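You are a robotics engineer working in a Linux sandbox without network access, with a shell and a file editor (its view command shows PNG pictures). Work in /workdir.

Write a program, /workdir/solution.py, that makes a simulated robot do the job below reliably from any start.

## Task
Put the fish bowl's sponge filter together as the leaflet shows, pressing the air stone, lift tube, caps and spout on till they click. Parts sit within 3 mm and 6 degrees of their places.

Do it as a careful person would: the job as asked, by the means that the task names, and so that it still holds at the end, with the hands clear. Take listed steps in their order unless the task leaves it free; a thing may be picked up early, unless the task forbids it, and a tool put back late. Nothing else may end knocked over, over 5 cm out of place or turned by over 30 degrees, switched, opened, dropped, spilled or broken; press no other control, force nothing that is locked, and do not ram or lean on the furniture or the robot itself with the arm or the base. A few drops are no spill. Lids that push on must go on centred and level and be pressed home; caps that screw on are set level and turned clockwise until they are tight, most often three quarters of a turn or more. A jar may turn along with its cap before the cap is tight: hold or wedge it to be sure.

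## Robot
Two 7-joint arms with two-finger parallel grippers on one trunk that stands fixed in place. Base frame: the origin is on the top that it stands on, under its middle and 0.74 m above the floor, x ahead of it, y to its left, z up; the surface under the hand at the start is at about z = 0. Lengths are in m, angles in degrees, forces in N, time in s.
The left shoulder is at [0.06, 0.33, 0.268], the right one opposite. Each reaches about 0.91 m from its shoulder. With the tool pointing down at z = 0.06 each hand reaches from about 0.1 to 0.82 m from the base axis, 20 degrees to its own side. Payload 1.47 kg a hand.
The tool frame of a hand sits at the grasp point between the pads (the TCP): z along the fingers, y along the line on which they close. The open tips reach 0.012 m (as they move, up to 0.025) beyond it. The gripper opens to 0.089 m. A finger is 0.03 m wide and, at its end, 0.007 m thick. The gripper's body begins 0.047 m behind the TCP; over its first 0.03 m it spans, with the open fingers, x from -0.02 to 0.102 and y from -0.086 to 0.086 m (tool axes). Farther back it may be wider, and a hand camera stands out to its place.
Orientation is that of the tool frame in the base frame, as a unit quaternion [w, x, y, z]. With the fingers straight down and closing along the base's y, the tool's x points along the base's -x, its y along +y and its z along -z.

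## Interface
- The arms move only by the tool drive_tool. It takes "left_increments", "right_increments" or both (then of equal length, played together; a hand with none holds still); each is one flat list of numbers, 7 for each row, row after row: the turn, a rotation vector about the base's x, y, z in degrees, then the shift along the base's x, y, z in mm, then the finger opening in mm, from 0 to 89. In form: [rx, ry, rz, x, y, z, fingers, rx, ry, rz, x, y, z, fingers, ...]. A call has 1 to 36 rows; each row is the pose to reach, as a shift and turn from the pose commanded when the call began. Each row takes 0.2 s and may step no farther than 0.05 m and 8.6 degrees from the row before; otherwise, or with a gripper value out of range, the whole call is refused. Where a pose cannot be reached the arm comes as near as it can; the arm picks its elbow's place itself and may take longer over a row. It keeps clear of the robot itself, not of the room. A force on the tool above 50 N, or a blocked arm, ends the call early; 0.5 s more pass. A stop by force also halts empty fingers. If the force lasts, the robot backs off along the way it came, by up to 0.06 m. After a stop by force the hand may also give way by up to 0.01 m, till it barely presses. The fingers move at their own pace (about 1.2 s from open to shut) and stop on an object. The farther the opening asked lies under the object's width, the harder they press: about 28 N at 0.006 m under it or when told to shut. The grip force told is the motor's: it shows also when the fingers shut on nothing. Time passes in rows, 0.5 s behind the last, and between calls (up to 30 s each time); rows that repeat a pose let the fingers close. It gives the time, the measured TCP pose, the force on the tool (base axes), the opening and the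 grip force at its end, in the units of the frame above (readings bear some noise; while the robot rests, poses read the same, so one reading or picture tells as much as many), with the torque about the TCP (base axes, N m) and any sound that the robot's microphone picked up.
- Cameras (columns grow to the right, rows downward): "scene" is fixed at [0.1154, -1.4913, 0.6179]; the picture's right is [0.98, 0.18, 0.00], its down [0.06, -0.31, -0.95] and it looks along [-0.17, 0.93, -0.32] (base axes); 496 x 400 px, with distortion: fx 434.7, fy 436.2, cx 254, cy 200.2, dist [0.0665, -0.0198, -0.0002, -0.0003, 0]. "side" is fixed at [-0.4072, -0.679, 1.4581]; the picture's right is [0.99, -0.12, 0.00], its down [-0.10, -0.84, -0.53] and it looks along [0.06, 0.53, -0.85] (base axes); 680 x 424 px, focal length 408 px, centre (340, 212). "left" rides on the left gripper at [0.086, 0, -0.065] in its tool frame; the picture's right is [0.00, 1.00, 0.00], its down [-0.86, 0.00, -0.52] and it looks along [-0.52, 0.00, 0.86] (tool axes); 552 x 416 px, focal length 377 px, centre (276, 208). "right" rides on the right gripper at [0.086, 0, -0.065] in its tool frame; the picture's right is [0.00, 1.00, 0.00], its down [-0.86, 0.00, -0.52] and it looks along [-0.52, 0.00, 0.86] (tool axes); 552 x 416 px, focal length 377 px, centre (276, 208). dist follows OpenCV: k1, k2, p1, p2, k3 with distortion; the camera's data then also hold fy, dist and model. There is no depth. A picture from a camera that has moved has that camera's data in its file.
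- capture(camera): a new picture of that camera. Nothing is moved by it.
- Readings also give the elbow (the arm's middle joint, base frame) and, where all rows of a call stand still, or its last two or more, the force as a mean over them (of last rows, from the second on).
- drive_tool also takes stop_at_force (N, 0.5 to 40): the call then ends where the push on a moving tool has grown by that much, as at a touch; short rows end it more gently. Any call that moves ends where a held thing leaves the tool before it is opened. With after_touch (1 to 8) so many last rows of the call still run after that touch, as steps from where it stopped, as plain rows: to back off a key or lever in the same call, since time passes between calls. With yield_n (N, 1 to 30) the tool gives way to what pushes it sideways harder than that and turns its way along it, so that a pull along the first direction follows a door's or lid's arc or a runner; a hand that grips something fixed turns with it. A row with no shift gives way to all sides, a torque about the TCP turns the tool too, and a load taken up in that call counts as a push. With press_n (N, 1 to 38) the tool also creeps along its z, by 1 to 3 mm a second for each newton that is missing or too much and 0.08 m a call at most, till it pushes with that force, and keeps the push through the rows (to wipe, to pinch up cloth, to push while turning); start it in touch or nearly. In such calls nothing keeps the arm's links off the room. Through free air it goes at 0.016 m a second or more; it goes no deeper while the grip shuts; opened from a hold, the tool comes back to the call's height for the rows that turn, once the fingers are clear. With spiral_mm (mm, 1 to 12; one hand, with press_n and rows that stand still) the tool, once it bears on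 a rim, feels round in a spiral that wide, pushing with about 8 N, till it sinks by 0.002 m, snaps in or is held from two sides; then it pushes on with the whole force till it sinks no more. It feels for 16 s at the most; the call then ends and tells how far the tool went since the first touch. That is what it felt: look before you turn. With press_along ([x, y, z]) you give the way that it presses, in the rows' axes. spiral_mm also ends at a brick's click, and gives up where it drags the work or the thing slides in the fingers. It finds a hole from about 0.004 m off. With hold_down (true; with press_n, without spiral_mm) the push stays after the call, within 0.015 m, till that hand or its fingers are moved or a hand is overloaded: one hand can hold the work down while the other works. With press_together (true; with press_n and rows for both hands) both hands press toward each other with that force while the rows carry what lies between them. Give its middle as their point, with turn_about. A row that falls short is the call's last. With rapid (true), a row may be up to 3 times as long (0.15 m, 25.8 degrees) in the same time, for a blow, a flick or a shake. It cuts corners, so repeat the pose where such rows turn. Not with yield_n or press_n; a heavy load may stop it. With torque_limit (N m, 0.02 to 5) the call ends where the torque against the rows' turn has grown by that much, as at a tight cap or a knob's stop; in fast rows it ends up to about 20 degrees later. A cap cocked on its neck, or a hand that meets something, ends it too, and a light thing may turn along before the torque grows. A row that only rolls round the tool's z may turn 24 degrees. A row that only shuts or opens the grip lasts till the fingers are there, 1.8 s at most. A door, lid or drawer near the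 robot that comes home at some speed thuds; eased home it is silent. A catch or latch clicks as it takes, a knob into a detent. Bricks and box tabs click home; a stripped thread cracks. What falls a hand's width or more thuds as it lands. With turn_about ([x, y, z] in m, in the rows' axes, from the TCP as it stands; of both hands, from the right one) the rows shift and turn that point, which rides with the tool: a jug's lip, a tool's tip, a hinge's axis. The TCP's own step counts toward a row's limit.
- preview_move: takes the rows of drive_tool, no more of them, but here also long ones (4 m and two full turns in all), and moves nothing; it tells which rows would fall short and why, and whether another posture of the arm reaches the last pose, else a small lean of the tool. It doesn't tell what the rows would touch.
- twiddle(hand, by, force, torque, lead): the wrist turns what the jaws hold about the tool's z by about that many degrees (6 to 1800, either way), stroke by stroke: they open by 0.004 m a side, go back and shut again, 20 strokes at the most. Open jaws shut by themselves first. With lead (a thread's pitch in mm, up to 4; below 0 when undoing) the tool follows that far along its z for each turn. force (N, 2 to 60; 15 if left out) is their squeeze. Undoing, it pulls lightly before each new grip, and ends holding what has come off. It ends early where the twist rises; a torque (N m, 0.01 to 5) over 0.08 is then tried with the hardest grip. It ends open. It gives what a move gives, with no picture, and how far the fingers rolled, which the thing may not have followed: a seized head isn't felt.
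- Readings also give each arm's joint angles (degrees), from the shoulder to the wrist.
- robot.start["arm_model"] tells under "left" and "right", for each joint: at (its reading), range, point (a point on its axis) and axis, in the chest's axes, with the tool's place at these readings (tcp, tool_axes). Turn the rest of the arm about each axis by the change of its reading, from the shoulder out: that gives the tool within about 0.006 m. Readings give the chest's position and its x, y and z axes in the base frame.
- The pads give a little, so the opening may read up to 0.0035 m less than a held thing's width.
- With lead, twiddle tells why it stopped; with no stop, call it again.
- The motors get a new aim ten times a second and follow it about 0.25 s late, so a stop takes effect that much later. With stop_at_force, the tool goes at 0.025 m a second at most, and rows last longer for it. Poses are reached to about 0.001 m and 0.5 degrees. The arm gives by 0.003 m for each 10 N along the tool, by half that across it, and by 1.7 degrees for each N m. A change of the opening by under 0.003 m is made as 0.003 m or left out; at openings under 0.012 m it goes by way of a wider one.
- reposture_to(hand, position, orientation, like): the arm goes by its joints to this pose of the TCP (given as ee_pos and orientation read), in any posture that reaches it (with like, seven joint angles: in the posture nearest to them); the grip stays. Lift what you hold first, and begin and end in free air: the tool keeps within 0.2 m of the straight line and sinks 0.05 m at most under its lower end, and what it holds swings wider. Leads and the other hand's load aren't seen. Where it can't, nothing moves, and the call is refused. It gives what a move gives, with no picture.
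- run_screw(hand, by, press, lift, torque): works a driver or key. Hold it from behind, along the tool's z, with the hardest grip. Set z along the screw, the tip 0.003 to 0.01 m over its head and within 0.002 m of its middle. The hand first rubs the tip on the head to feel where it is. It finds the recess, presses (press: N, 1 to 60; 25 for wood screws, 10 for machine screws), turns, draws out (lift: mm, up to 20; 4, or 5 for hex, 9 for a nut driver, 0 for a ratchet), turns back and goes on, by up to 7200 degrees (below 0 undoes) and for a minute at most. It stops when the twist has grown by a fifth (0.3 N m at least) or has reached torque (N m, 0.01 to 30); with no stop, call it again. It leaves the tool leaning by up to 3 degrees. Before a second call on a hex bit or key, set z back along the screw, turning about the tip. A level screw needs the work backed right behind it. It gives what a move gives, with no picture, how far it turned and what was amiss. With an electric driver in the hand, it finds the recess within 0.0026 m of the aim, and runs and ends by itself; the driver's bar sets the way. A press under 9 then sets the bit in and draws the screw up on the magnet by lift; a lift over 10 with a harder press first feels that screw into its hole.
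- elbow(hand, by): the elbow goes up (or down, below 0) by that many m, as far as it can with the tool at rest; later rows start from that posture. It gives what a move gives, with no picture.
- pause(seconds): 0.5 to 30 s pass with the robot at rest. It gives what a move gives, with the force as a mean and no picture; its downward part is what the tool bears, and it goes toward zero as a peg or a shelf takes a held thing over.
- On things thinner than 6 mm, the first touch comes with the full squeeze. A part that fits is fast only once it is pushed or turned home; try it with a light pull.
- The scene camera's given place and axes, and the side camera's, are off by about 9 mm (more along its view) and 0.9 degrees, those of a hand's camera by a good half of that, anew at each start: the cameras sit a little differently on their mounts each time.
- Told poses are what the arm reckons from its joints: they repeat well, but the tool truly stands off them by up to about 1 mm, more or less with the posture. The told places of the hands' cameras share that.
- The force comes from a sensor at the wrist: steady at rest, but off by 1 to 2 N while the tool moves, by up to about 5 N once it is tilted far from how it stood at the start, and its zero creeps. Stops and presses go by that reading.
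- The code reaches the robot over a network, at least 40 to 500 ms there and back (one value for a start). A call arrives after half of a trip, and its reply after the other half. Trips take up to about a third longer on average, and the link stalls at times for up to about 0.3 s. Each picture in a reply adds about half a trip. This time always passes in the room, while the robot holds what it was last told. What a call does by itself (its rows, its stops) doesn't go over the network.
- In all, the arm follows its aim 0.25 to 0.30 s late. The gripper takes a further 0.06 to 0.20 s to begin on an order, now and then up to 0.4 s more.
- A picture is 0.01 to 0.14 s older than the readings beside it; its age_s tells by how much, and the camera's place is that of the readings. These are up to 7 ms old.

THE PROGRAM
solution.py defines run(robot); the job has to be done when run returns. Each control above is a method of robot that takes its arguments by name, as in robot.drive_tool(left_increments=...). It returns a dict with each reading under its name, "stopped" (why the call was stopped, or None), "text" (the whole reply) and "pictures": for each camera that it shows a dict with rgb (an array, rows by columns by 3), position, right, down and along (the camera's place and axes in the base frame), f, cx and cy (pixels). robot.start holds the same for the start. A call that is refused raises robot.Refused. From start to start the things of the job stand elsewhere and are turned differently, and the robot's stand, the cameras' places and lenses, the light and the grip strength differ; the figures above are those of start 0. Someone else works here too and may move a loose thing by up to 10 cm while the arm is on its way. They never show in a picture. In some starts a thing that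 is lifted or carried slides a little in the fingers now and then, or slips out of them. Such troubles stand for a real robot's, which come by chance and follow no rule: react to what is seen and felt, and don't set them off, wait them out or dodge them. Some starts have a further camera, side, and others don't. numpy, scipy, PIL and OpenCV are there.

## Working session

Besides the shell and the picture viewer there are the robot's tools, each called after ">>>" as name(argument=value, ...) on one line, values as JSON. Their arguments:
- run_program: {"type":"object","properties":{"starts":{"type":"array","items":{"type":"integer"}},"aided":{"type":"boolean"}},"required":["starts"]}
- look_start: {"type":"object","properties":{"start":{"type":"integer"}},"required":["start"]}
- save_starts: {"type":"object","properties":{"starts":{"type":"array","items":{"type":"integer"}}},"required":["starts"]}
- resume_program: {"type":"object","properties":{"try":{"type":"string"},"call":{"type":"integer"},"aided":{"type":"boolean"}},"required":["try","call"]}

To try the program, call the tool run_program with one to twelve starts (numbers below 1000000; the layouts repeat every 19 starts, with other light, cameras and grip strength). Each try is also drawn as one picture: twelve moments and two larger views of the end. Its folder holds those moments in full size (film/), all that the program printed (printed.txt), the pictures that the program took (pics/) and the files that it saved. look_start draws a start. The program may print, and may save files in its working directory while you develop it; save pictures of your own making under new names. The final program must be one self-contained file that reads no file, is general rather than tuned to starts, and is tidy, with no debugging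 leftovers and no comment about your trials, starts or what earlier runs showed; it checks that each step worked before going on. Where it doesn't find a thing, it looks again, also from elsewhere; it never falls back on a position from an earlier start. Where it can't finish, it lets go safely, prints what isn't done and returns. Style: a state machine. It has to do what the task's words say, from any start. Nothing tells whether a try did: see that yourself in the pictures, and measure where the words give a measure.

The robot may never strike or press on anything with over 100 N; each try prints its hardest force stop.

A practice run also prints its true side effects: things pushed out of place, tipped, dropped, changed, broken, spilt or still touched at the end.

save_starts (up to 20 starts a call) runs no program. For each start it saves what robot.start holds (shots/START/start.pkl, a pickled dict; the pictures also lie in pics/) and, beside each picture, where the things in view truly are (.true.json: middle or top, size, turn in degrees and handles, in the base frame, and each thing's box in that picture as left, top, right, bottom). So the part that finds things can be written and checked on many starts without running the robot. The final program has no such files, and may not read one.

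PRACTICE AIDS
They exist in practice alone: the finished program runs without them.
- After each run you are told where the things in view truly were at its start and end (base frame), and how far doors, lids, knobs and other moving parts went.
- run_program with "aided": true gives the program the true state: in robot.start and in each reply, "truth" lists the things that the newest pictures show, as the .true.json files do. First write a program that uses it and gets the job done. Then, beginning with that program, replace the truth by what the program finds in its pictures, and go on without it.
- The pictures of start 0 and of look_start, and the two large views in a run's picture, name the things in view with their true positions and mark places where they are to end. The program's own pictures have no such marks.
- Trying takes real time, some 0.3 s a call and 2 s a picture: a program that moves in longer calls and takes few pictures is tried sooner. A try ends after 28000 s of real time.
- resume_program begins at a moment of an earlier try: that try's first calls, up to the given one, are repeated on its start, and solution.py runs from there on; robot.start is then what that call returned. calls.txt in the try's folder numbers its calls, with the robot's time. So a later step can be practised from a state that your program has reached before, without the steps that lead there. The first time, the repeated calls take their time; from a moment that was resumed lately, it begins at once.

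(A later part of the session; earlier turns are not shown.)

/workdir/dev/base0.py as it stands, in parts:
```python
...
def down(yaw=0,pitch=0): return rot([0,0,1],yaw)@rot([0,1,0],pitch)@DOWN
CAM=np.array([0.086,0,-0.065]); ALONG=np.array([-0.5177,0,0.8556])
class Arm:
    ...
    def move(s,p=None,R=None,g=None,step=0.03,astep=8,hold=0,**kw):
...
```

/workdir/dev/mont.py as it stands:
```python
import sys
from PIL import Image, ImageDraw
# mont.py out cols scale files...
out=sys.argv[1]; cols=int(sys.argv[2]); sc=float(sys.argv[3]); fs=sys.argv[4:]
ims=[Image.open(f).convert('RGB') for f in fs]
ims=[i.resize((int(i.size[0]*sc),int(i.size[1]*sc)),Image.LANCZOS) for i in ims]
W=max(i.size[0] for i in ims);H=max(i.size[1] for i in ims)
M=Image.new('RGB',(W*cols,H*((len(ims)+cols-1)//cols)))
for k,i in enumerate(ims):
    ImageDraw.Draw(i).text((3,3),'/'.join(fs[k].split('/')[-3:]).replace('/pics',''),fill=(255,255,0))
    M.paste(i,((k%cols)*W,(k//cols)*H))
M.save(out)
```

View /workdir/runs/003_start1/film.png

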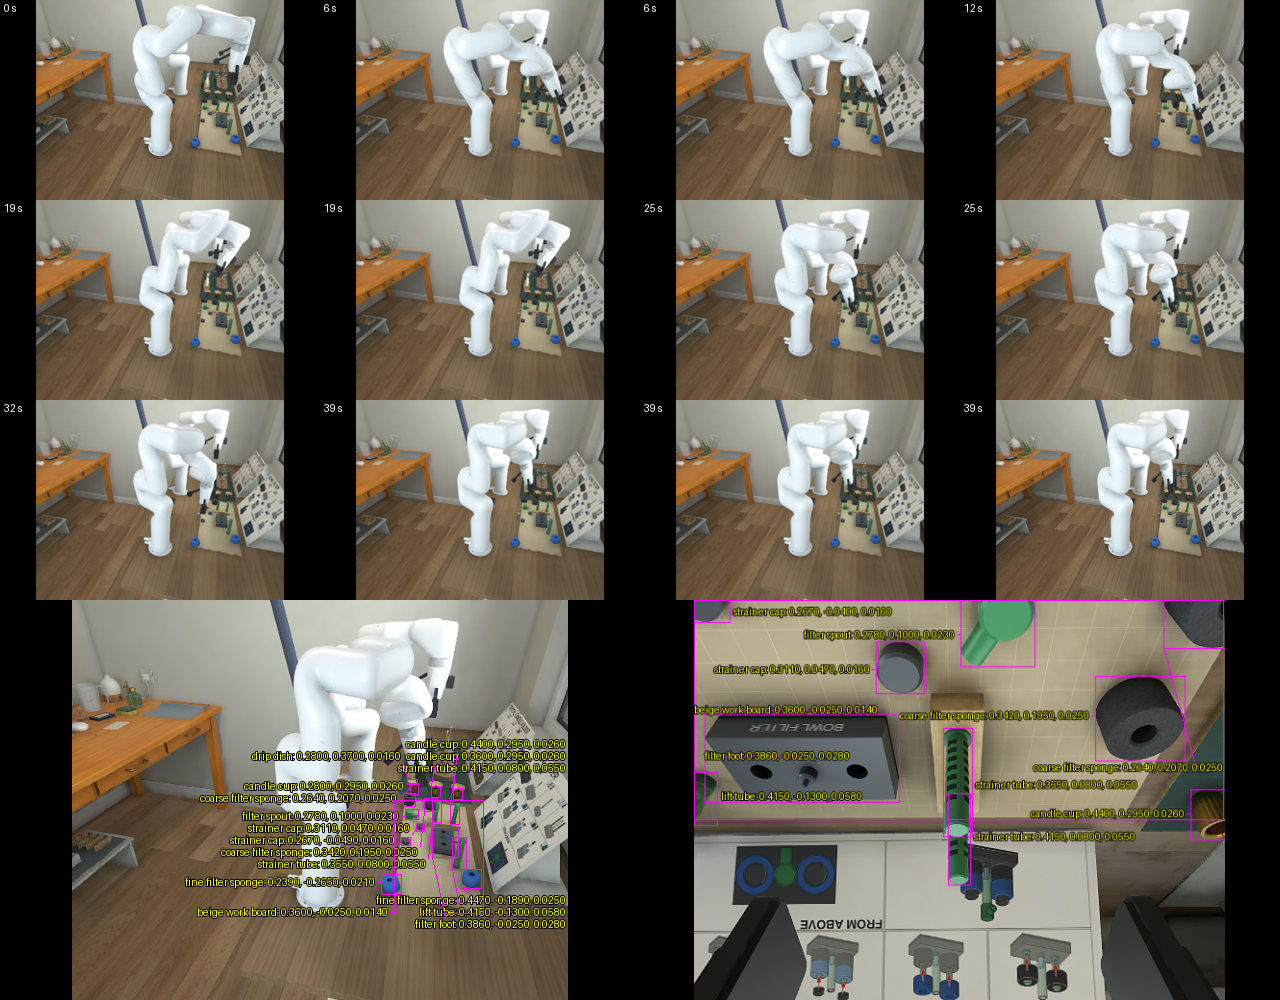

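```bash
cd /workdir; cat >> dev/base0.py <<'E'
LOG=[]
def snap(robot,cam,tag=''):
    o=robot.capture(camera=cam)
    LOG.append(dict(tag=tag,cam=cam,o=o))
    pickle.dump(LOG,open('log.pkl','wb'))
    return o
def look(a,target,dist,R,tag=''):
    cam=np.array(target)-R@ALONG*dist
    a.move(cam-R@CAM,R,hold=2)
    return snap(a.r,a.n,tag)
E
cat dev/base0.py - > solution.py <<'E'
def run(robot):
    L=Arm(robot,'left'); Rr=Arm(robot,'right')
    L.move([0.30,0.33,0.33])
    F=[0.378,-0.025,0.03]
    for yaw,pitch,d in [(0,0,.27),(0,25,.27),(0,-15,.25),(35,10,.27),(-45,10,.27),(-90,10,.27),(-135,20,.3),(-180,31,.3),(-90,31,.27),(0,10,.36)]:
        look(Rr,F,d,down(yaw,pitch),'foot')
    Rr.move([0.28,-0.05,0.2],down(0,0))
    S=[0.225,0.04,0.005]
    look(Rr,S,0.17,down(0,25),'stone')
    look(Rr,S,0.17,down(-90,0),'stone')
    Rr.move([0.3,-0.08,0.22],down(0,0))
    L.move([0.30,0.25,0.33],down(-90,0))
    look(L,[0.27,-0.08,0.28],0.33,down(-90,-59),'grip')
    Rr.move(g=0,hold=3); snap(robot,'left','grip');  snap(robot,'right','fingers')
    Rr.move(R=down(-90,0)); snap(robot,'left','grip')
    Rr.move(g=45,hold=3); snap(robot,'left','grip');  snap(robot,'right','fingers')
    Rr.move(g=89,hold=3); snap(robot,'left','grip');  snap(robot,'right','fingers')
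    Rr.move(R=down(0,0),g=20)
    look(L,[0.3,-0.08,0.235],0.2,down(-90,-59),'grip')
    Rr.move(R=down(-90,0)); snap(robot,'left','grip');  snap(robot,'right','fingers')
E
```

```text
(no output)
```

>>> run_program(starts=[1], aided=true)

```text
start 1: the program ran to its end; ended at 76 s after 47 calls; force stops 0; side effects: none; picture: runs/004_start1/film.png
truly, at the start (base frame, m): strainer tube middle [0.415, 0.08, 0.055], turned -90.0 degrees; coarse filter sponge middle [0.342, 0.195, 0.025], turned 54.0 degrees; fine filter sponge middle [0.447, -0.189, 0.025], turned -9.0 degrees; strainer tube middle [0.355, 0.08, 0.055], turned -90.0 degrees; coarse filter sponge middle [0.264, 0.207, 0.025], turned -128.0 degrees; fine filter sponge middle [0.239, -0.265, 0.021], turned 76.0 degrees; lift tube middle [0.415, -0.13, 0.058], turned -90.0 degrees; filter spout middle [0.278, 0.1, 0.023], turned 58.0 degrees; strainer cap middle [0.267, -0.049, 0.016], turned -71.0 degrees; strainer cap middle [0.311, 0.047, 0.016], turned 78.0 degrees; candle cup middle [0.44, 0.295, 0.026], turned -90.0 degrees; candle cup middle [0.36, 0.295, 0.026], turned -90.0 degrees; candle cup middle [0.28, 0.295, 0.026], turned -90.0 degrees; filter foot middle [0.386, -0.025, 0.028], turned -90.0 degrees; drip dish middle [0.45, 0.37, 0.016], turned -90.0 degrees; drip dish middle [0.365, 0.37, 0.016], turned -90.0 degrees
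truly, at the end (base frame, m): strainer tube middle [0.415, 0.08, 0.055], turned -90.0 degrees; coarse filter sponge middle [0.342, 0.195, 0.025], turned 54.0 degrees; fine filter sponge middle [0.447, -0.189, 0.025], turned -9.0 degrees; strainer tube middle [0.355, 0.08, 0.055], turned -90.0 degrees; coarse filter sponge middle [0.264, 0.207, 0.025], turned -128.0 degrees; fine filter sponge middle [0.239, -0.265, 0.021], turned 76.0 degrees; lift tube middle [0.415, -0.13, 0.058], turned -90.0 degrees; filter spout middle [0.278, 0.1, 0.023], turned 58.0 degrees; strainer cap middle [0.267, -0.049, 0.016], turned -71.0 degrees; strainer cap middle [0.311, 0.047, 0.016], turned 78.0 degrees; filter foot middle [0.386, -0.025, 0.028], turned -90.0 degrees; beige work board middle [0.36, -0.025, 0.014], turned -90.0 degrees; filter leaflet middle [0.598, 0.008, 0.133], turned -89.0 degrees; candle cup middle [0.28, 0.295, 0.026], turned -90.0 degrees; candle cup middle [0.36, 0.295, 0.026], turned -90.0 degrees; candle cup middle [0.44, 0.295, 0.026], turned -90.0 degrees
48.6, 0.4, 33.5, -59.2] stop None []
right t 33.6 goal [ 0.3214 -0.025   0.2868] at [ 0.3214 -0.0249  0.2872] ang 0.19 F [-0.3, -0.2, -0.5] w 0.0888 gf 0.1 q [119.7, -24.3, -63.2, 115.7, -13.1, 81.5, -117.9] stop None []
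right t 35.6 goal [ 0.28 -0.05  0.2 ] at [ 0.2798 -0.0497  0.2008] ang 0.16 F [-0.3, -0.3, 0.3] w 0.0888 gf 0.1 q [108.3, -33.0, -50.6, 140.5, -27.7, 64.6, -104.5] stop None []
right t 38.1 goal [0.2572 0.04   0.0788] at [0.257  0.0402 0.0791] ang 0.17 F [-0.3, -0.1, -0.6] w 0.0888 gf 0.0 q [169.1, -34.1, -113.0, 125.4, -12.7, 55.8, -115.3] stop None []
right t 42.2 goal [0.225  0.042  0.0855] at [0.2254 0.0416 0.0857] ang 0.23 F [-0.2, -0.2, 0.0] w 0.0888 gf 0.0 q [168.5, -9.0, -103.0, 140.7, -14.5, 38.1, -13.2] stop None []
right t 45.8 goal [ 0.3  -0.08  0.22] at [ 0.3003 -0.08    0.2204] ang 0.34 F [-0.2, 0.1, 0.0] w 0.0888 gf 0.1 q [119.6, -52.8, -57.8, 137.9, -43.3, 80.5, -95.7] stop None []
left t 49.1 goal [0.3  0.25 0.33] at [0.3006 0.25   0.3305] ang 0.3 F [0.2, 0.8, 0.3] w 0.0888 gf 0.0 q [129.4, -92.4, -31.5, 128.3, -46.4, 133.7, -175.4] stop None []
left t 50.9 goal [0.27   0.15   0.3192] at [0.2837 0.1962 0.3256] ang 27.72 F [0.5, -0.3, 0.3] w 0.0888 gf 0.1 q [127.4, -115.7, -27.0, 142.4, -51.9, 115.3, -175.3] stop None []
right t 54.5 goal [ 0.3  -0.08  0.22] at [ 0.3003 -0.08    0.2199] ang 0.16 F [-0.1, 0.2, -0.2] w 0.0 gf 22.5 q [119.6, -52.7, -58.0, 137.8, -43.3, 80.4, -95.6] stop None []
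right t 58.6 goal [ 0.3  -0.08  0.22] at [ 0.3    -0.0799  0.22  ] ang 0.36 F [0.0, -0.1, 0.2] w 0.0 gf 22.7 q [101.8, -36.2, -47.9, 139.6, -28.0, 69.4, -19.2] stop None []
right t 61.5 goal [ 0.3  -0.08  0.22] at [ 0.3001 -0.0798  0.2201] ang 0.3 F [-0.1, -0.1, 0.1] w 0.0449 gf 0.0 q [101.8, -36.3, -47.9, 139.5, -28.0, 69.4, -19.4] stop None []
right t 64.9 goal [ 0.3  -0.08  0.22] at [ 0.3001 -0.0799  0.22  ] ang 0.3 F [-0.2, -0.1, 0.0] w 0.0884 gf 0.1 q [101.8, -36.3, -47.9, 139.5, -28.0, 69.4, -19.4] stop None []
right t 69.0 goal [ 0.3  -0.08  0.22] at [ 0.3005 -0.0801  0.2198] ang 0.11 F [-0.2, -0.1, -0.1] w 0.0204 gf 0.2 q [119.7, -52.8, -58.1, 137.8, -43.3, 80.4, -95.7] stop None []
left t 71.3 goal [0.3    0.02   0.2746] at [0.3137 0.0662 0.2809] ang 27.82 F [0.5, -0.7, 0.2] w 0.0888 gf 0.0 q [130.9, -104.7, -49.5, 142.9, -68.0, 94.4, -174.4] stop None []
right t 75.0 goal [ 0.3  -0.08  0.22] at [ 0.3001 -0.08    0.2199] ang 0.27 F [-0.3, 0.0, 0.1] w 0.0204 gf 0.1 q [101.9, -36.3, -48.0, 139.5, -28.0, 69.4, -19.1] stop None []
```

```bash
cd /workdir; cut -c1-200 runs/004_start1/printed.txt | head -12; python3 - <<'E'
import pickle,numpy as np
from PIL import Image
L=pickle.load(open('/workdir/runs/004_start1/log.pkl','rb'))
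for i,l in enumerate(L):
    Image.fromarray(l['o']['pictures'][l['cam']]['rgb']).save(f'/workdir/pics/l{i:02d}.png'); print(i,l['tag'],l['cam'],end='; ')
print([t for t in L[10]['o']['truth'] if 'stone' in t['name']])
E
python3 dev/mont.py pics/a.png 4 0.9 pics/l{10,11,12,13,15,16,18,20,21,14,17,22}.png
```

```text
left t 1.9 goal [0.3  0.33 0.33] at [0.2996 0.3304 0.3306] ang 0.36 F [-0.1, -0.1, 0.5] w 0.0888 gf 0.0 q [54.7, -59.9, -29.4, 136.5, -25.5, 98.7, -145.3] stop None []
right t 4.4 goal [ 0.3242 -0.025   0.196 ] at [ 0.3242 -0.0251  0.1958] ang 0.11 F [0.1, 0.0, 0.1] w 0.0888 gf 0.1 q [52.9, -10.5, -3.7, 133.7, -0.8, 56.7, -130.3] stop None []
right t 6.9 goal [ 0.3994 -0.025   0.2032] at [ 0.3995 -0.0253  0.2031] ang 0.26 F [-0.4, -0.1, -0.6] w 0.0888 gf 0.1 q [44.6, 15.1, -11.1, 101.5, 16.4, 85.2, -151.4] stop None []
right t 9.8 goal [ 0.2975 -0.025   0.1626] at [ 0.2976 -0.0248  0.1626] ang 0.37 F [0.1, -0.2, 0.6] w 0.0888 gf 0.0 q [52.8, -16.1, 4.5, 147.7, -17.3, 41.3, -110.8] stop None []
right t 12.7 goal [ 0.3582 -0.0388  0.2028] at [ 0.3582 -0.0385  0.2028] ang 0.14 F [-0.3, 0.1, -0.2] w 0.0888 gf 0.2 q [54.0, -0.7, -10.4, 120.4, 1.4, 70.3, -172.0] stop None []
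right t 16.7 goal [ 0.3609 -0.0079  0.2028] at [ 0.3604 -0.0078  0.2028] ang 0.16 F [0.0, -0.3, -0.4] w 0.0888 gf 0.0 q [50.9, -3.5, -8.3, 125.4, 11.0, 59.2, -98.2] stop None []
right t 19.6 goal [ 0.378  -0.0009  0.2028] at [ 0.3785 -0.0011  0.2031] ang 0.21 F [0.0, -0.2, -0.2] w 0.0888 gf 0.1 q [48.4, -5.2, -5.2, 129.0, 8.9, 49.8, -52.3] stop None []
right t 22.5 goal [ 0.3777 -0.0253  0.2338] at [ 0.378  -0.0256  0.2336] ang 0.08 F [0.2, -0.3, 0.1] w 0.0888 gf 0.1 q [45.1, -18.8, -1.4, 142.0, 0.2, 36.8, -1.5] stop None []
right t 25.4 goal [ 0.3387 -0.025   0.23  ] at [ 0.3385 -0.0251  0.23  ] ang 0.15 F [0.2, -0.2, 0.8] w 0.0888 gf 0.1 q [27.1, -25.2, 29.1, 146.4, -21.3, 39.5, 70.1] stop None []
right t 29.5 goal [ 0.378  -0.0644  0.2   ] at [ 0.3779 -0.0645  0.2002] ang 0.08 F [0.3, -0.8, -0.4] w 0.0888 gf 0.1 q [86.5, -31.9, -55.7, 148.6, 0.4, 33.5, -59.2] stop None []
right t 33.6 goal [ 0.3214 -0.025   0.2868] at [ 0.3214 -0.0249  0.2872] ang 0.19 F [-0.3, -0.2, -0.5] w 0.0888 gf 0.1 q [119.7, -24.3, -63.2, 115.7, -13.1, 81.5, -117.9] stop None []
right t 35.6 goal [ 0.28 -0.05  0.2 ] at [ 0.2798 -0.0497  0.2008] ang 0.16 F [-0.3, -0.3, 0.3] w 0.0888 gf 0.1 q [108.3, -33.0, -50.6, 140.5, -27.7, 64.6, -104.5] stop None []
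0 foot right; 1 foot right; 2 foot right; 3 foot right; 4 foot right; 5 foot right; 6 foot right; 7 foot right; 8 foot right; 9 foot right; 10 stone right; 11 stone right; 12 grip left; 13 grip left; 14 fingers right; 15 grip left; 16 grip left; 17 fingers right; 18 grip left; 19 fingers right; 20 grip left; 21 grip left; 22 fingers right; [{'name': 'air stone', 'centre': [0.234, 0.035, 0.005], 'size': [0.01, 0.01, 0.022], 'yaw': 62.0, 'tilt': 90, 'foot_top_z': [0.0, 0.01]}]
```

View /workdir/pics/a.png

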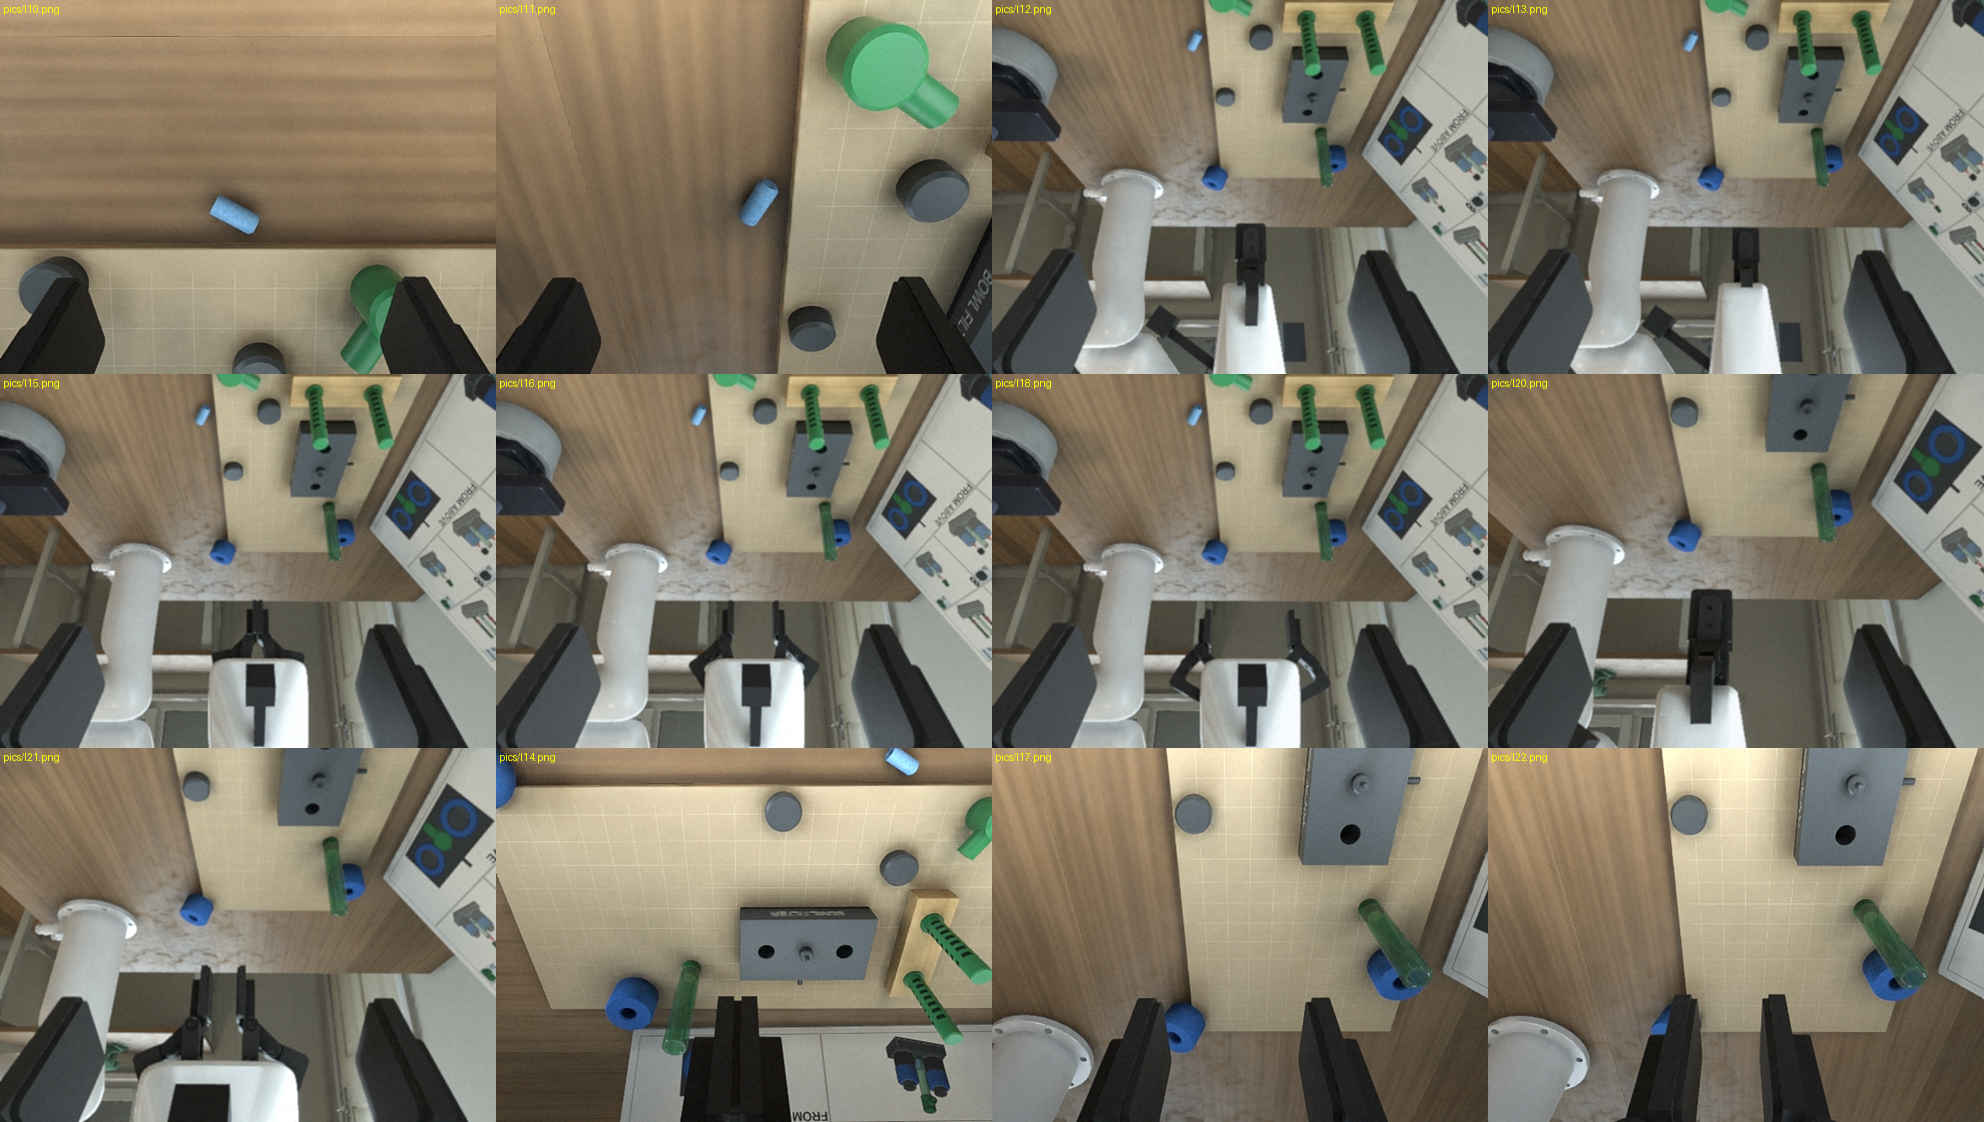

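```bash
cd /workdir; cat > dev/measure.py <<'E'
import numpy as np, cv2, pickle, json
from scipy.spatial.transform import Rotation as Rot
from scipy.optimize import least_squares
from PIL import Image
class V:
    def __init__(s,p):
        s.rgb=p['rgb']; s.R=np.array([p['right'],p['down'],p['along']],float).T
        u,_,vt=np.linalg.svd(s.R); s.R=u@vt
        s.p=np.array(p['position'],float); s.f=p['f']; s.c=np.array([p['cx'],p['cy']])-0.5
        s.im=cv2.GaussianBlur(s.rgb.astype(np.float32),(0,0),0.7)
    def pose(s,d): return s.R@Rot.from_rotvec(d[3:]).as_matrix(), s.p+s.R@d[:3]
    def proj(s,X,d):
        R,p=s.pose(d); Y=(X-p)@R; return Y[:,:2]/Y[:,2:]*s.f+s.c
    def ray(s,uv,d):
        R,p=s.pose(d); r=R@np.r_[(np.array(uv)-s.c)/s.f,1]; return p,r/np.linalg.norm(r)
def loadv(png):
    p=json.load(open(png[:-4]+'.json')); p['rgb']=np.array(Image.open(png).convert('RGB')); return V(p)
def search(v,uv,n,r):
    t=np.arange(-r-1,r+1.01,0.5); tg=n[:,::-1]*[1,-1]
    prof=0
    for k in(-1,0,1):
        P=(uv[:,None]+t[None,:,None]*n[:,None]+k*tg[:,None]).astype(np.float32)
        prof=prof+cv2.remap(v.im,P[...,0],P[...,1],cv2.INTER_CUBIC)/3
    g=np.linalg.norm(prof[:,2:]-prof[:,:-2],axis=2); tt=t[1:-1]
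    pk=(g[:,1:-1]>=g[:,:-2])&(g[:,1:-1]>=g[:,2:])
    sc=g[:,1:-1]*pk*np.exp(-0.5*(tt[1:-1]/r)**2); i=sc.argmax(1)+1; a=np.arange(len(i))
    den=g[a,i-1]-2*g[a,i]+g[a,i+1]
    off=tt[i]+0.25*(g[a,i-1]-g[a,i+1])/np.minimum(den,-1e-6)
    ok=(sc.max(1)>4)&(uv[:,0]>4)&(uv[:,0]<547)&(uv[:,1]>4)&(uv[:,1]<411)
    return off,ok
def line(a,b,n):
    s=(np.arange(n)+.5)/n; a=np.array(a,float);b=np.array(b,float); return a+s[:,None]*(b-a),np.tile((b-a)/np.linalg.norm(b-a),(n,1))
def circ(c,r,n,a0=0,a1=2*np.pi):
    a=a0+(a1-a0)*(np.arange(n)+.5)/n; return np.array(c)+r*np.c_[np.cos(a),np.sin(a),0*a],np.c_[-np.sin(a),np.cos(a),0*a]
def fit(views,model,x0,radii,free=None,draw=None,dfun=None):
    x=np.array(x0,float); free=list(range(len(x))) if free is None else free
    for r in radii:
        cor=[]
        for v in views:
            d=dfun(x); X,T=model(x,v.pose(d)[1],v,x); uv=v.proj(X,d); t=v.proj(X+1e-4*T,d)-uv; t/=np.linalg.norm(t,axis=1)[:,None]; n=t[:,::-1]*[1,-1]
            off,ok=search(v,uv,n,r); cor.append((uv+off[:,None]*n,n,ok))
        xr=x.copy()
        def res(z):
            y=x.copy(); y[free]=z; d=dfun(y)
            return np.concatenate([((v.proj(model(y,v.pose(dfun(xr))[1],v,xr)[0],d)-c[0])*c[1]).sum(1)[c[2]] for v,c in zip(views,cor)])
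        o=least_squares(res,x[free],loss='cauchy',f_scale=max(0.4,r/5),x_scale=0.001,max_nfev=15); x[free]=o.x
    print('n',len(o.fun),'med',np.median(abs(o.fun)).round(3))
    if draw:
        out=[]
        for v in views:
            d=dfun(x); uv=v.proj(model(x,v.pose(d)[1],v,x)[0],d); c=uv.mean(0); h=max(30,int(np.abs(uv-c).max()*1.15)); k=400/(2*h)
            M=np.array([[k,0,200-k*c[0]],[0,k,200-k*c[1]]]); im=cv2.warpAffine(v.rgb,M,(400,400),flags=cv2.INTER_CUBIC)
            for p in (uv-c)*k+200: cv2.circle(im,(int(p[0]*16),int(p[1]*16)),14,(255,0,0),-1,cv2.LINE_AA,4)
            out.append(im)
        while len(out)%4: out.append(out[0]*0)
        Image.fromarray(np.vstack([np.hstack(out[i:i+4]) for i in range(0,len(out),4)])).save(draw)
    return x
E
cat > dev/m1.py <<'E'
from measure import *
L=pickle.load(open('/workdir/runs/004_start1/log.pkl','rb'))
views=[V(l['o']['pictures'][l['cam']]) for l in L[:10]]+[loadv(f'/workdir/runs/003_start1/pics/0{k}_right.png') for k in (21,24)]
# hole centres by dark blobs for a first guess
obs=[]
for v in views:
    g=v.im.mean(2); pr=v.proj(np.array([[.38,-.06,.031],[.38,.01,.031]]),np.zeros(6))
    n,lab,st,ce=cv2.connectedComponentsWithStats((g<35).astype(np.uint8))
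    ce=ce[(st[:,4]>60)&(st[:,4]<1500)]
    obs.append([ce[np.linalg.norm(ce-p,axis=1).argmin()] for p in pr])
def res(x): return np.concatenate([(v.proj(np.array([[x[6],x[7]-x[8],x[9]],[x[6],x[7]+x[8],x[9]]]),x[:6])-o).ravel() for v,o in zip(views,obs)])
o=least_squares(res,[0]*6+[.38,-.025,.035,.031],loss='cauchy',x_scale=.001); print(o.x.round(4),np.abs(o.fun).round(1))
def model(x,cam,v,xr):
    cx,cy,yaw,z,l,w,h,hr,rb,zb,rn,zn=x[6:]
    P=[line([-w,-l,z],[-w,l,z],30),line([w,-l,z],[w,l,z],30),line([-w,l,z],[w,l,z],16),line([-w,-l,z],[w,-l,z],16),circ([0,h,z],hr,20),circ([0,-h,z],hr,20)]
    a=np.arctan2(cam[1]-xr[7],cam[0]-xr[6])
    P+=[circ([0,0,zb],rb,10,a-1.5,a+1.5),circ([0,0,z],rb,10,a-1.2,a+1.2),circ([0,0,zn],rn,6,a-1.5,a+1.5)]
    R=Rot.from_rotvec([0,0,yaw]).as_matrix()
    return np.vstack([p[0] for p in P])@R.T+[cx,cy,0],np.vstack([p[1] for p in P])@R.T
x=np.r_[o.x[:8],0,o.x[9],.057,.032,o.x[8],.007,.0055,o.x[9]+.007,.002,.047]
x=fit(views,model,x,[6,4,3,2,2],draw='/workdir/pics/a.png',dfun=lambda x:x[:6])
print('mount',(x[:3]*1000).round(2),np.degrees(x[3:6]).round(2)); print(dict(zip('cx,cy,yaw,z,l,w,h,hr,rb,zb,rn,zn'.split(','),(x[6:]*1000).round(2).tolist())))
np.save('/workdir/dev/d1.npy',x)
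for v in views:
    y=fit([v],model,x,[2,2],free=[6,7,8,],dfun=lambda x:x[:6]); print(((y-x)[6:9]*1000).round(2))
E
cd dev; python3 m1.py
```

```text
[ 0.0028 -0.0034  0.006  -0.0016 -0.0043  0.0011  0.3785 -0.0238  0.034
  0.0323] [0.1 0.5 0.1 0.4 0.1 0.  0.2 0.2 0.2 0.  0.1 0.  0.1 0.1 0.  0.1 0.2 0.1
 0.  0.  0.1 0.  0.  0.1 0.1 0.  0.2 0.2 0.7 0.  0.3 0.2 0.5 0.1 0.4 0.4
 0.  0.4 0.1 0.4 0.1 0.1 0.2 0.3 0.4 0.1 0.5 0.2]
n 1893 med 0.236
mount [ 2.61 -3.56  5.34] [-0.11 -0.2   0.05]
{'cx': 378.33, 'cy': -23.64, 'yaw': 1.39, 'z': 32.69, 'l': 57.05, 'w': 31.85, 'h': 34.1, 'hr': 7.14, 'rb': 5.84, 'zb': 39.52, 'rn': 0.97, 'zn': 46.52}
n 158 med 0.097
[0.4  0.04 0.24]
n 158 med 0.217
[-0.11  0.08  0.61]
n 158 med 0.111
[-0.   -0.04  1.07]
n 158 med 0.112
[ 0.03 -0.06  0.18]
n 158 med 0.181
[ 0.11 -0.08 -1.68]
n 158 med 0.303
[-0.11 -0.05  1.28]
n 158 med 0.282
[-0.02  0.01  3.46]
n 158 med 0.226
[-0.12  0.17  0.28]
n 157 med 0.219
[ 0.26 -0.07  0.72]
n 158 med 0.111
[-0.34  0.08 -0.93]
n 158 med 0.13
[-0.09  0.04 -0.1 ]
n 158 med 0.176
[ 0.01 -0.1  -2.45]
```

View /workdir/pics/a.png

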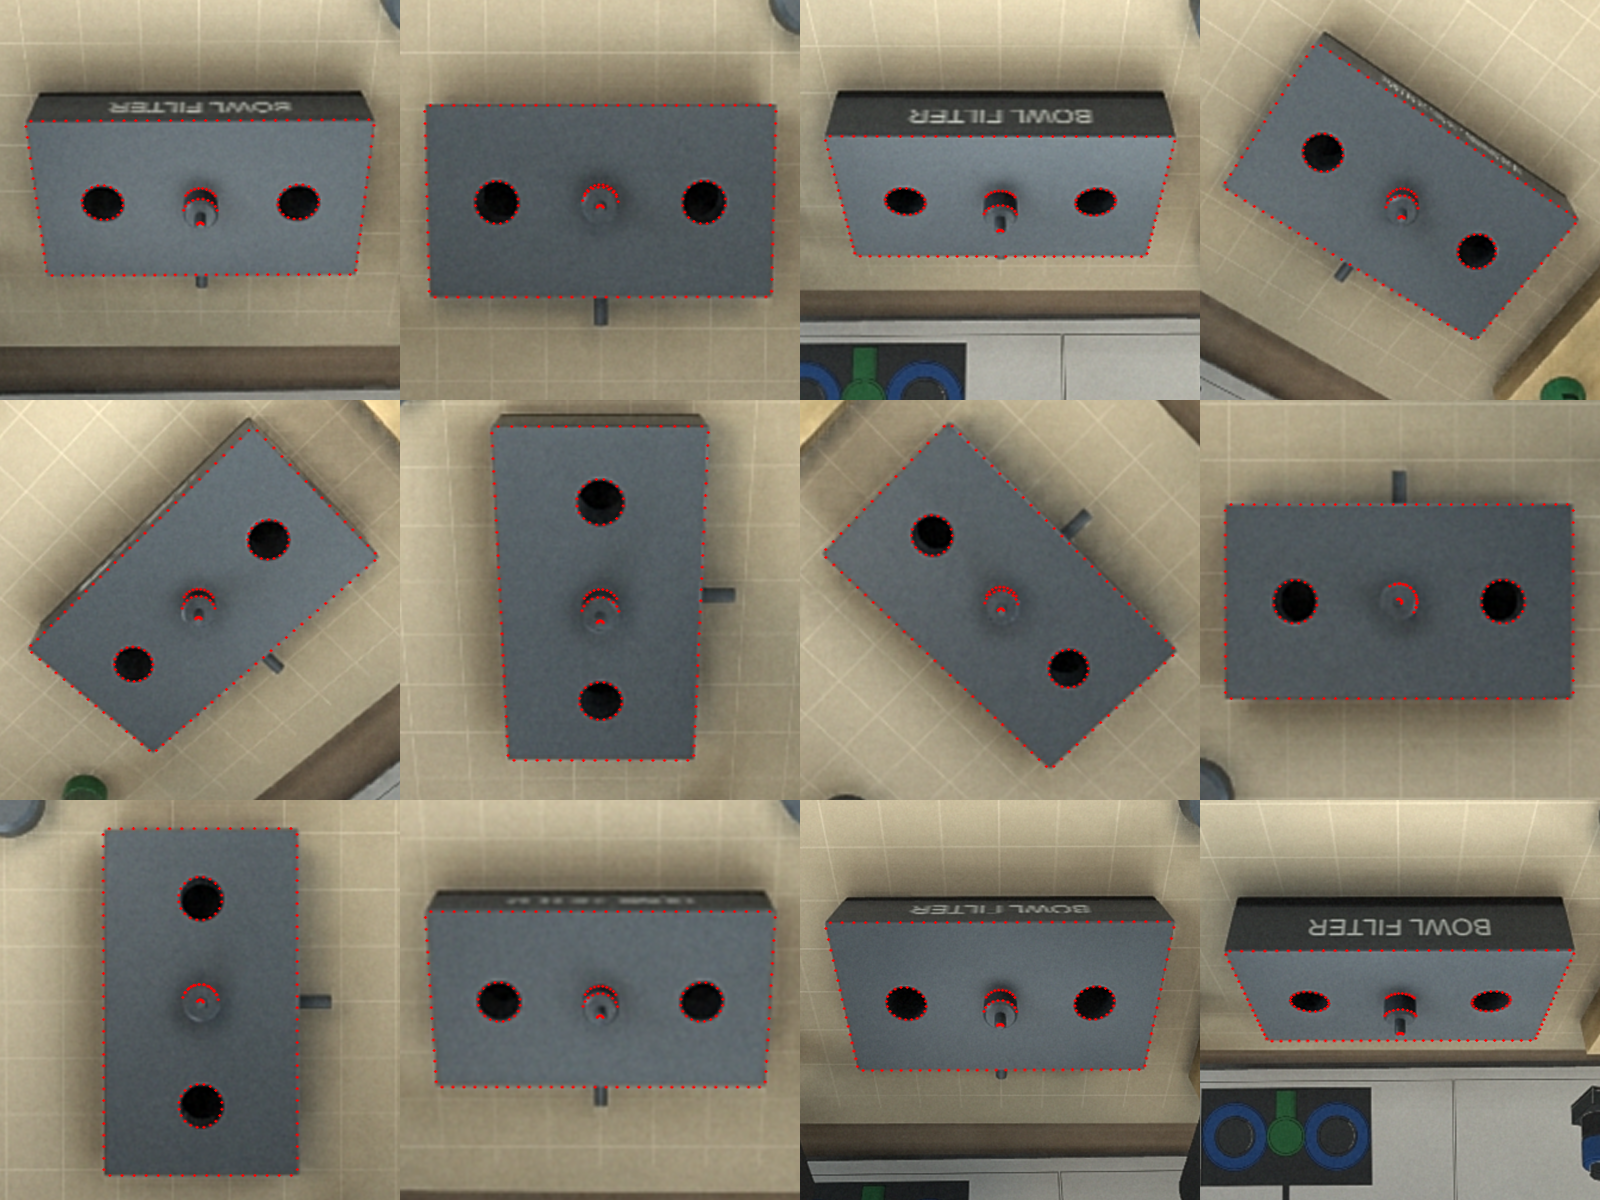

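```bash
cd /workdir; cat > dev/m2.py <<'E'
from measure import *
import glob
L=pickle.load(open('/workdir/runs/004_start1/log.pkl','rb'))
d=np.load('d1.npy')[:6]
A={k:loadv(f'/workdir/runs/003_start1/pics/{k:03d}_right.png') for k in (11,14,17,19,21,24,27,30,33,36)}
B=[V(l['o']['pictures'][l['cam']]) for l in L[:12]]
def ortho(v,c,ax,half=(30,60),k=5):
    # picture resampled on the upright plane through c facing the camera (mm grid)
    cam=v.pose(d)[1]; h=np.array(c)-cam; h[2]=0; h/=np.linalg.norm(h); s=np.cross(h,[0,0,1])
    u,z=np.meshgrid(np.arange(-half[0],half[0],1/k),np.arange(half[1]*2,0,-1/k))
    X=np.array(c)+(u[...,None]*s+z[...,None]*[0,0,1])/1000
    uv=v.proj(X.reshape(-1,3),d).reshape(*u.shape,2).astype(np.float32)
    im=cv2.remap(v.rgb,uv[...,0],uv[...,1],cv2.INTER_CUBIC)
    im=(255*(im/255.)**0.7).astype(np.uint8)
    for zz in range(0,half[1]*2,10):
        y=int((half[1]*2-zz)*k); cv2.line(im,(0,y),(im.shape[1],y),(255,0,0) ,1) if 0 else cv2.line(im,(0,y),(25,y),(255,0,0),1); cv2.putText(im,str(zz),(26,y),0,.4,(255,0,0))
        for uu in range(-half[0],half[0],5): cv2.circle(im,(int((uu+half[0])*k),y),1,(255,0,0),-1)
    return im
o=np.array([-.0017,.0014,0])
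ims=[ortho(A[33],o+[.415,-.13,0],0,k=6,half=(20,60)),ortho(A[24],o+[.415,-.13,0],0,k=6,half=(20,60)),ortho(A[36],o+[.355,.08,0],0,k=6,half=(20,60)),ortho(A[19],o+[.355,.08,0],0,k=6,half=(20,60)),ortho(A[33],o+[.447,-.189,0],0,k=6),ortho(A[24],o+[.38,-.025,0],0,k=6,half=(15,60)),ortho(A[24],o+[.311,.047,0],0,k=6,half=(20,60))]
Image.fromarray(np.hstack(ims)).save('/workdir/pics/a.png')
def flat(v,c,z,half=35,k=6):
    x,y=np.meshgrid(np.arange(-half,half,1/k),np.arange(-half,half,1/k),indexing='ij')
    X=np.stack([c[0]+x/1000,c[1]+y/1000,x*0+z],-1)
    uv=v.proj(X.reshape(-1,3),d).reshape(*x.shape,2).astype(np.float32)
    im=cv2.remap(v.rgb,uv[...,0],uv[...,1],cv2.INTER_CUBIC); im=(255*(im/255.)**0.7).astype(np.uint8)
    for a in range(-half,half,5):
        for b in range(-half,half,5): cv2.circle(im,(int((a+half)*k),int((b+half)*k)),1 if a or b else 3,(255,0,0),-1)
    return im
ims=[flat(B[11],o+[.2735,.093,0],.037),flat(A[27],o+[.2735,.093,0],.037),flat(A[30],o+[.267,-.049,0],.022),flat(A[11],o+[.447,-.189,0],.040)]
ims2=[flat(A[27],o+[.264,.207,0],.040),flat(A[11],o+[.415,-.13,0],.107),flat(A[19],o+[.355,.08,0],.1),flat(A[30],o+[.234,.035,0],.005)]
Image.fromarray(np.vstack([np.hstack(ims),np.hstack(ims2)])).save('/workdir/pics/b.png')
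E
cd dev; python3 m2.py
```

```text
(no output)
```

View /workdir/pics/a.png

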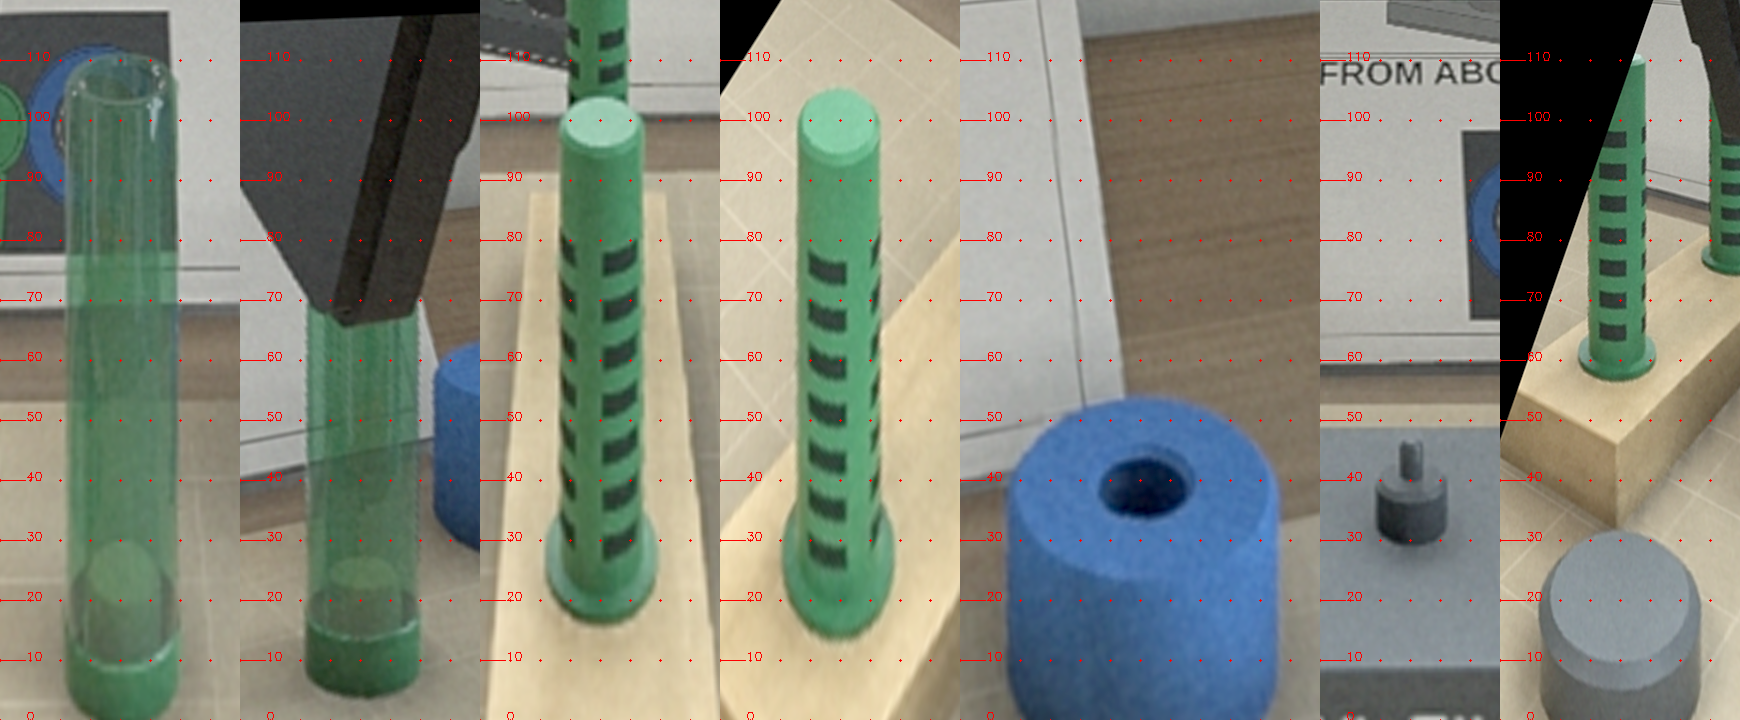

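View /workdir/pics/b.png

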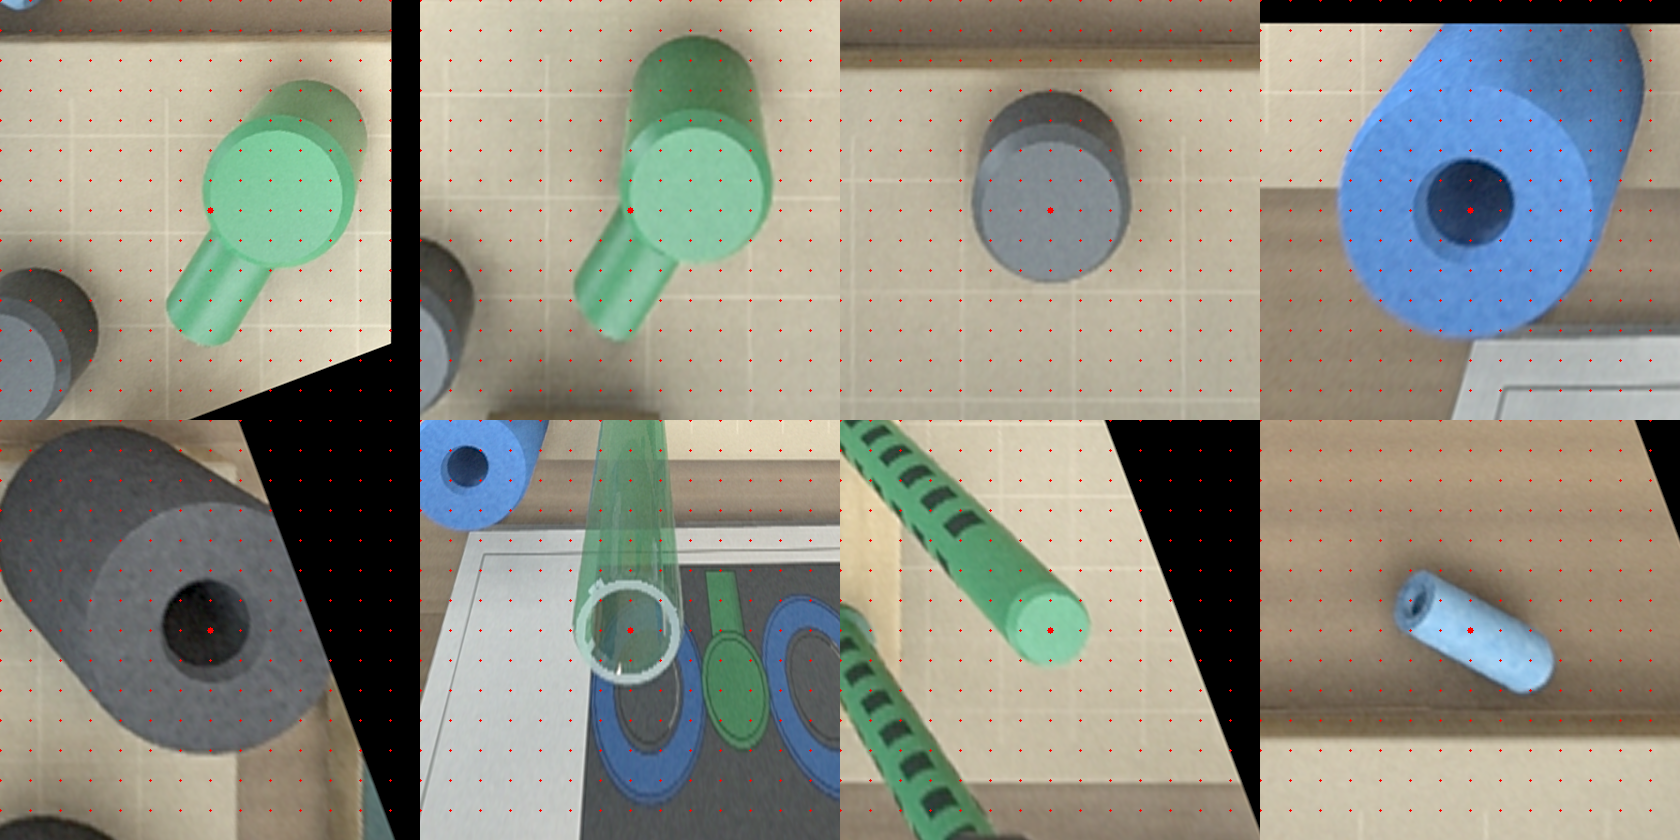

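```bash
cd /workdir; cat >> dev/base0.py <<'E'
def reach(w):
    y=0.035465-(0.0888-w)/2; return 0.012+np.sqrt(0.055**2-y*y)-0.042039
def extra(o):
    ks=[l for l in o['text'].split('\n') if not any(l.startswith(p) for p in('time','left_','right_','chest','left j','right j'))]
    if ks: print('    TEXT',ks)
_m=Arm.move
def _mv(s,*a,**k):
    o=_m(s,*a,**k); extra(o); return o
Arm.move=_mv
def tip(a,p,R,w,**k): return a.move(np.array(p)-R[:,2]*reach(w),R,**k)
E
cat dev/base0.py - > solution.py <<'E'
def run(robot):
    L=Arm(robot,'left'); A=Arm(robot,'right')
    L.move([0.30,0.36,0.33])
    c=np.array([.2326,.0369,0]); a=np.array([.469,.883,0])
    R=down(-118); p=c-0.010*a
    tip(A,p+[0,0,.16],R,.01,g=15)
    tip(A,p+[0,0,.03],R,.01); snap(robot,'right')
    tip(A,p+[0,0,.0015],R,.01,step=.008,stop_at_force=5); snap(robot,'right')
    A.move(g=0); snap(robot,'right')
    tip(A,p+[0,0,.06],R,.01); snap(robot,'right')
    R=down(-270+180)  # stone's top end points to +y ; we want it towards -y
    R=down(-270); S=np.array([.31,-.10,.009]); a=np.array([0,-1.,0]); p=S-0.010*a
    tip(A,[.23,0,.16],down(-118),.01)
    tip(A,p+[0,0,.16],R,.01)
    tip(A,p+[0,0,.015],R,.01)
    tip(A,p+[0,0,.0],R,.01,step=.004,stop_at_force=3)
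    A.move(g=18); snap(robot,'right')
    tip(A,p+[0,0,.15],R,.01)
    R=down(-90,0); A.move(R=R)
    R=down(-90,55)
    corner=S+0.006*a+[0,0,.001]; p=corner+0.015*R[:,0]
    tip(A,p+[0,0,.1],R,.01); 
    tip(A,p+[0,0,.03],R,.01); snap(robot,'right')
    tip(A,p,R,.01,step=.008,stop_at_force=5); snap(robot,'right')
    A.move(g=0); snap(robot,'right')
    tip(A,p+[0,0,.12],R,.01); snap(robot,'right')
    # stone's hole end in the tool frame
    tcp=p-R[:,2]*reach(.01); h=R.T@(S-0.011*a+[0,0,.005]-tcp); print('hole in tool',h, R.T@a)
    A.move([.3,-.1,.2],down(-45,0))
    R=down(0,-35); N=np.array([.3783,-.0236,.047])
    A.move(N+[0,0,.08]-R@h,R)
    A.move(N+[0,0,.006]-R@h,R,hold=2); snap(robot,'right')
E
```

```text
(no output)
```

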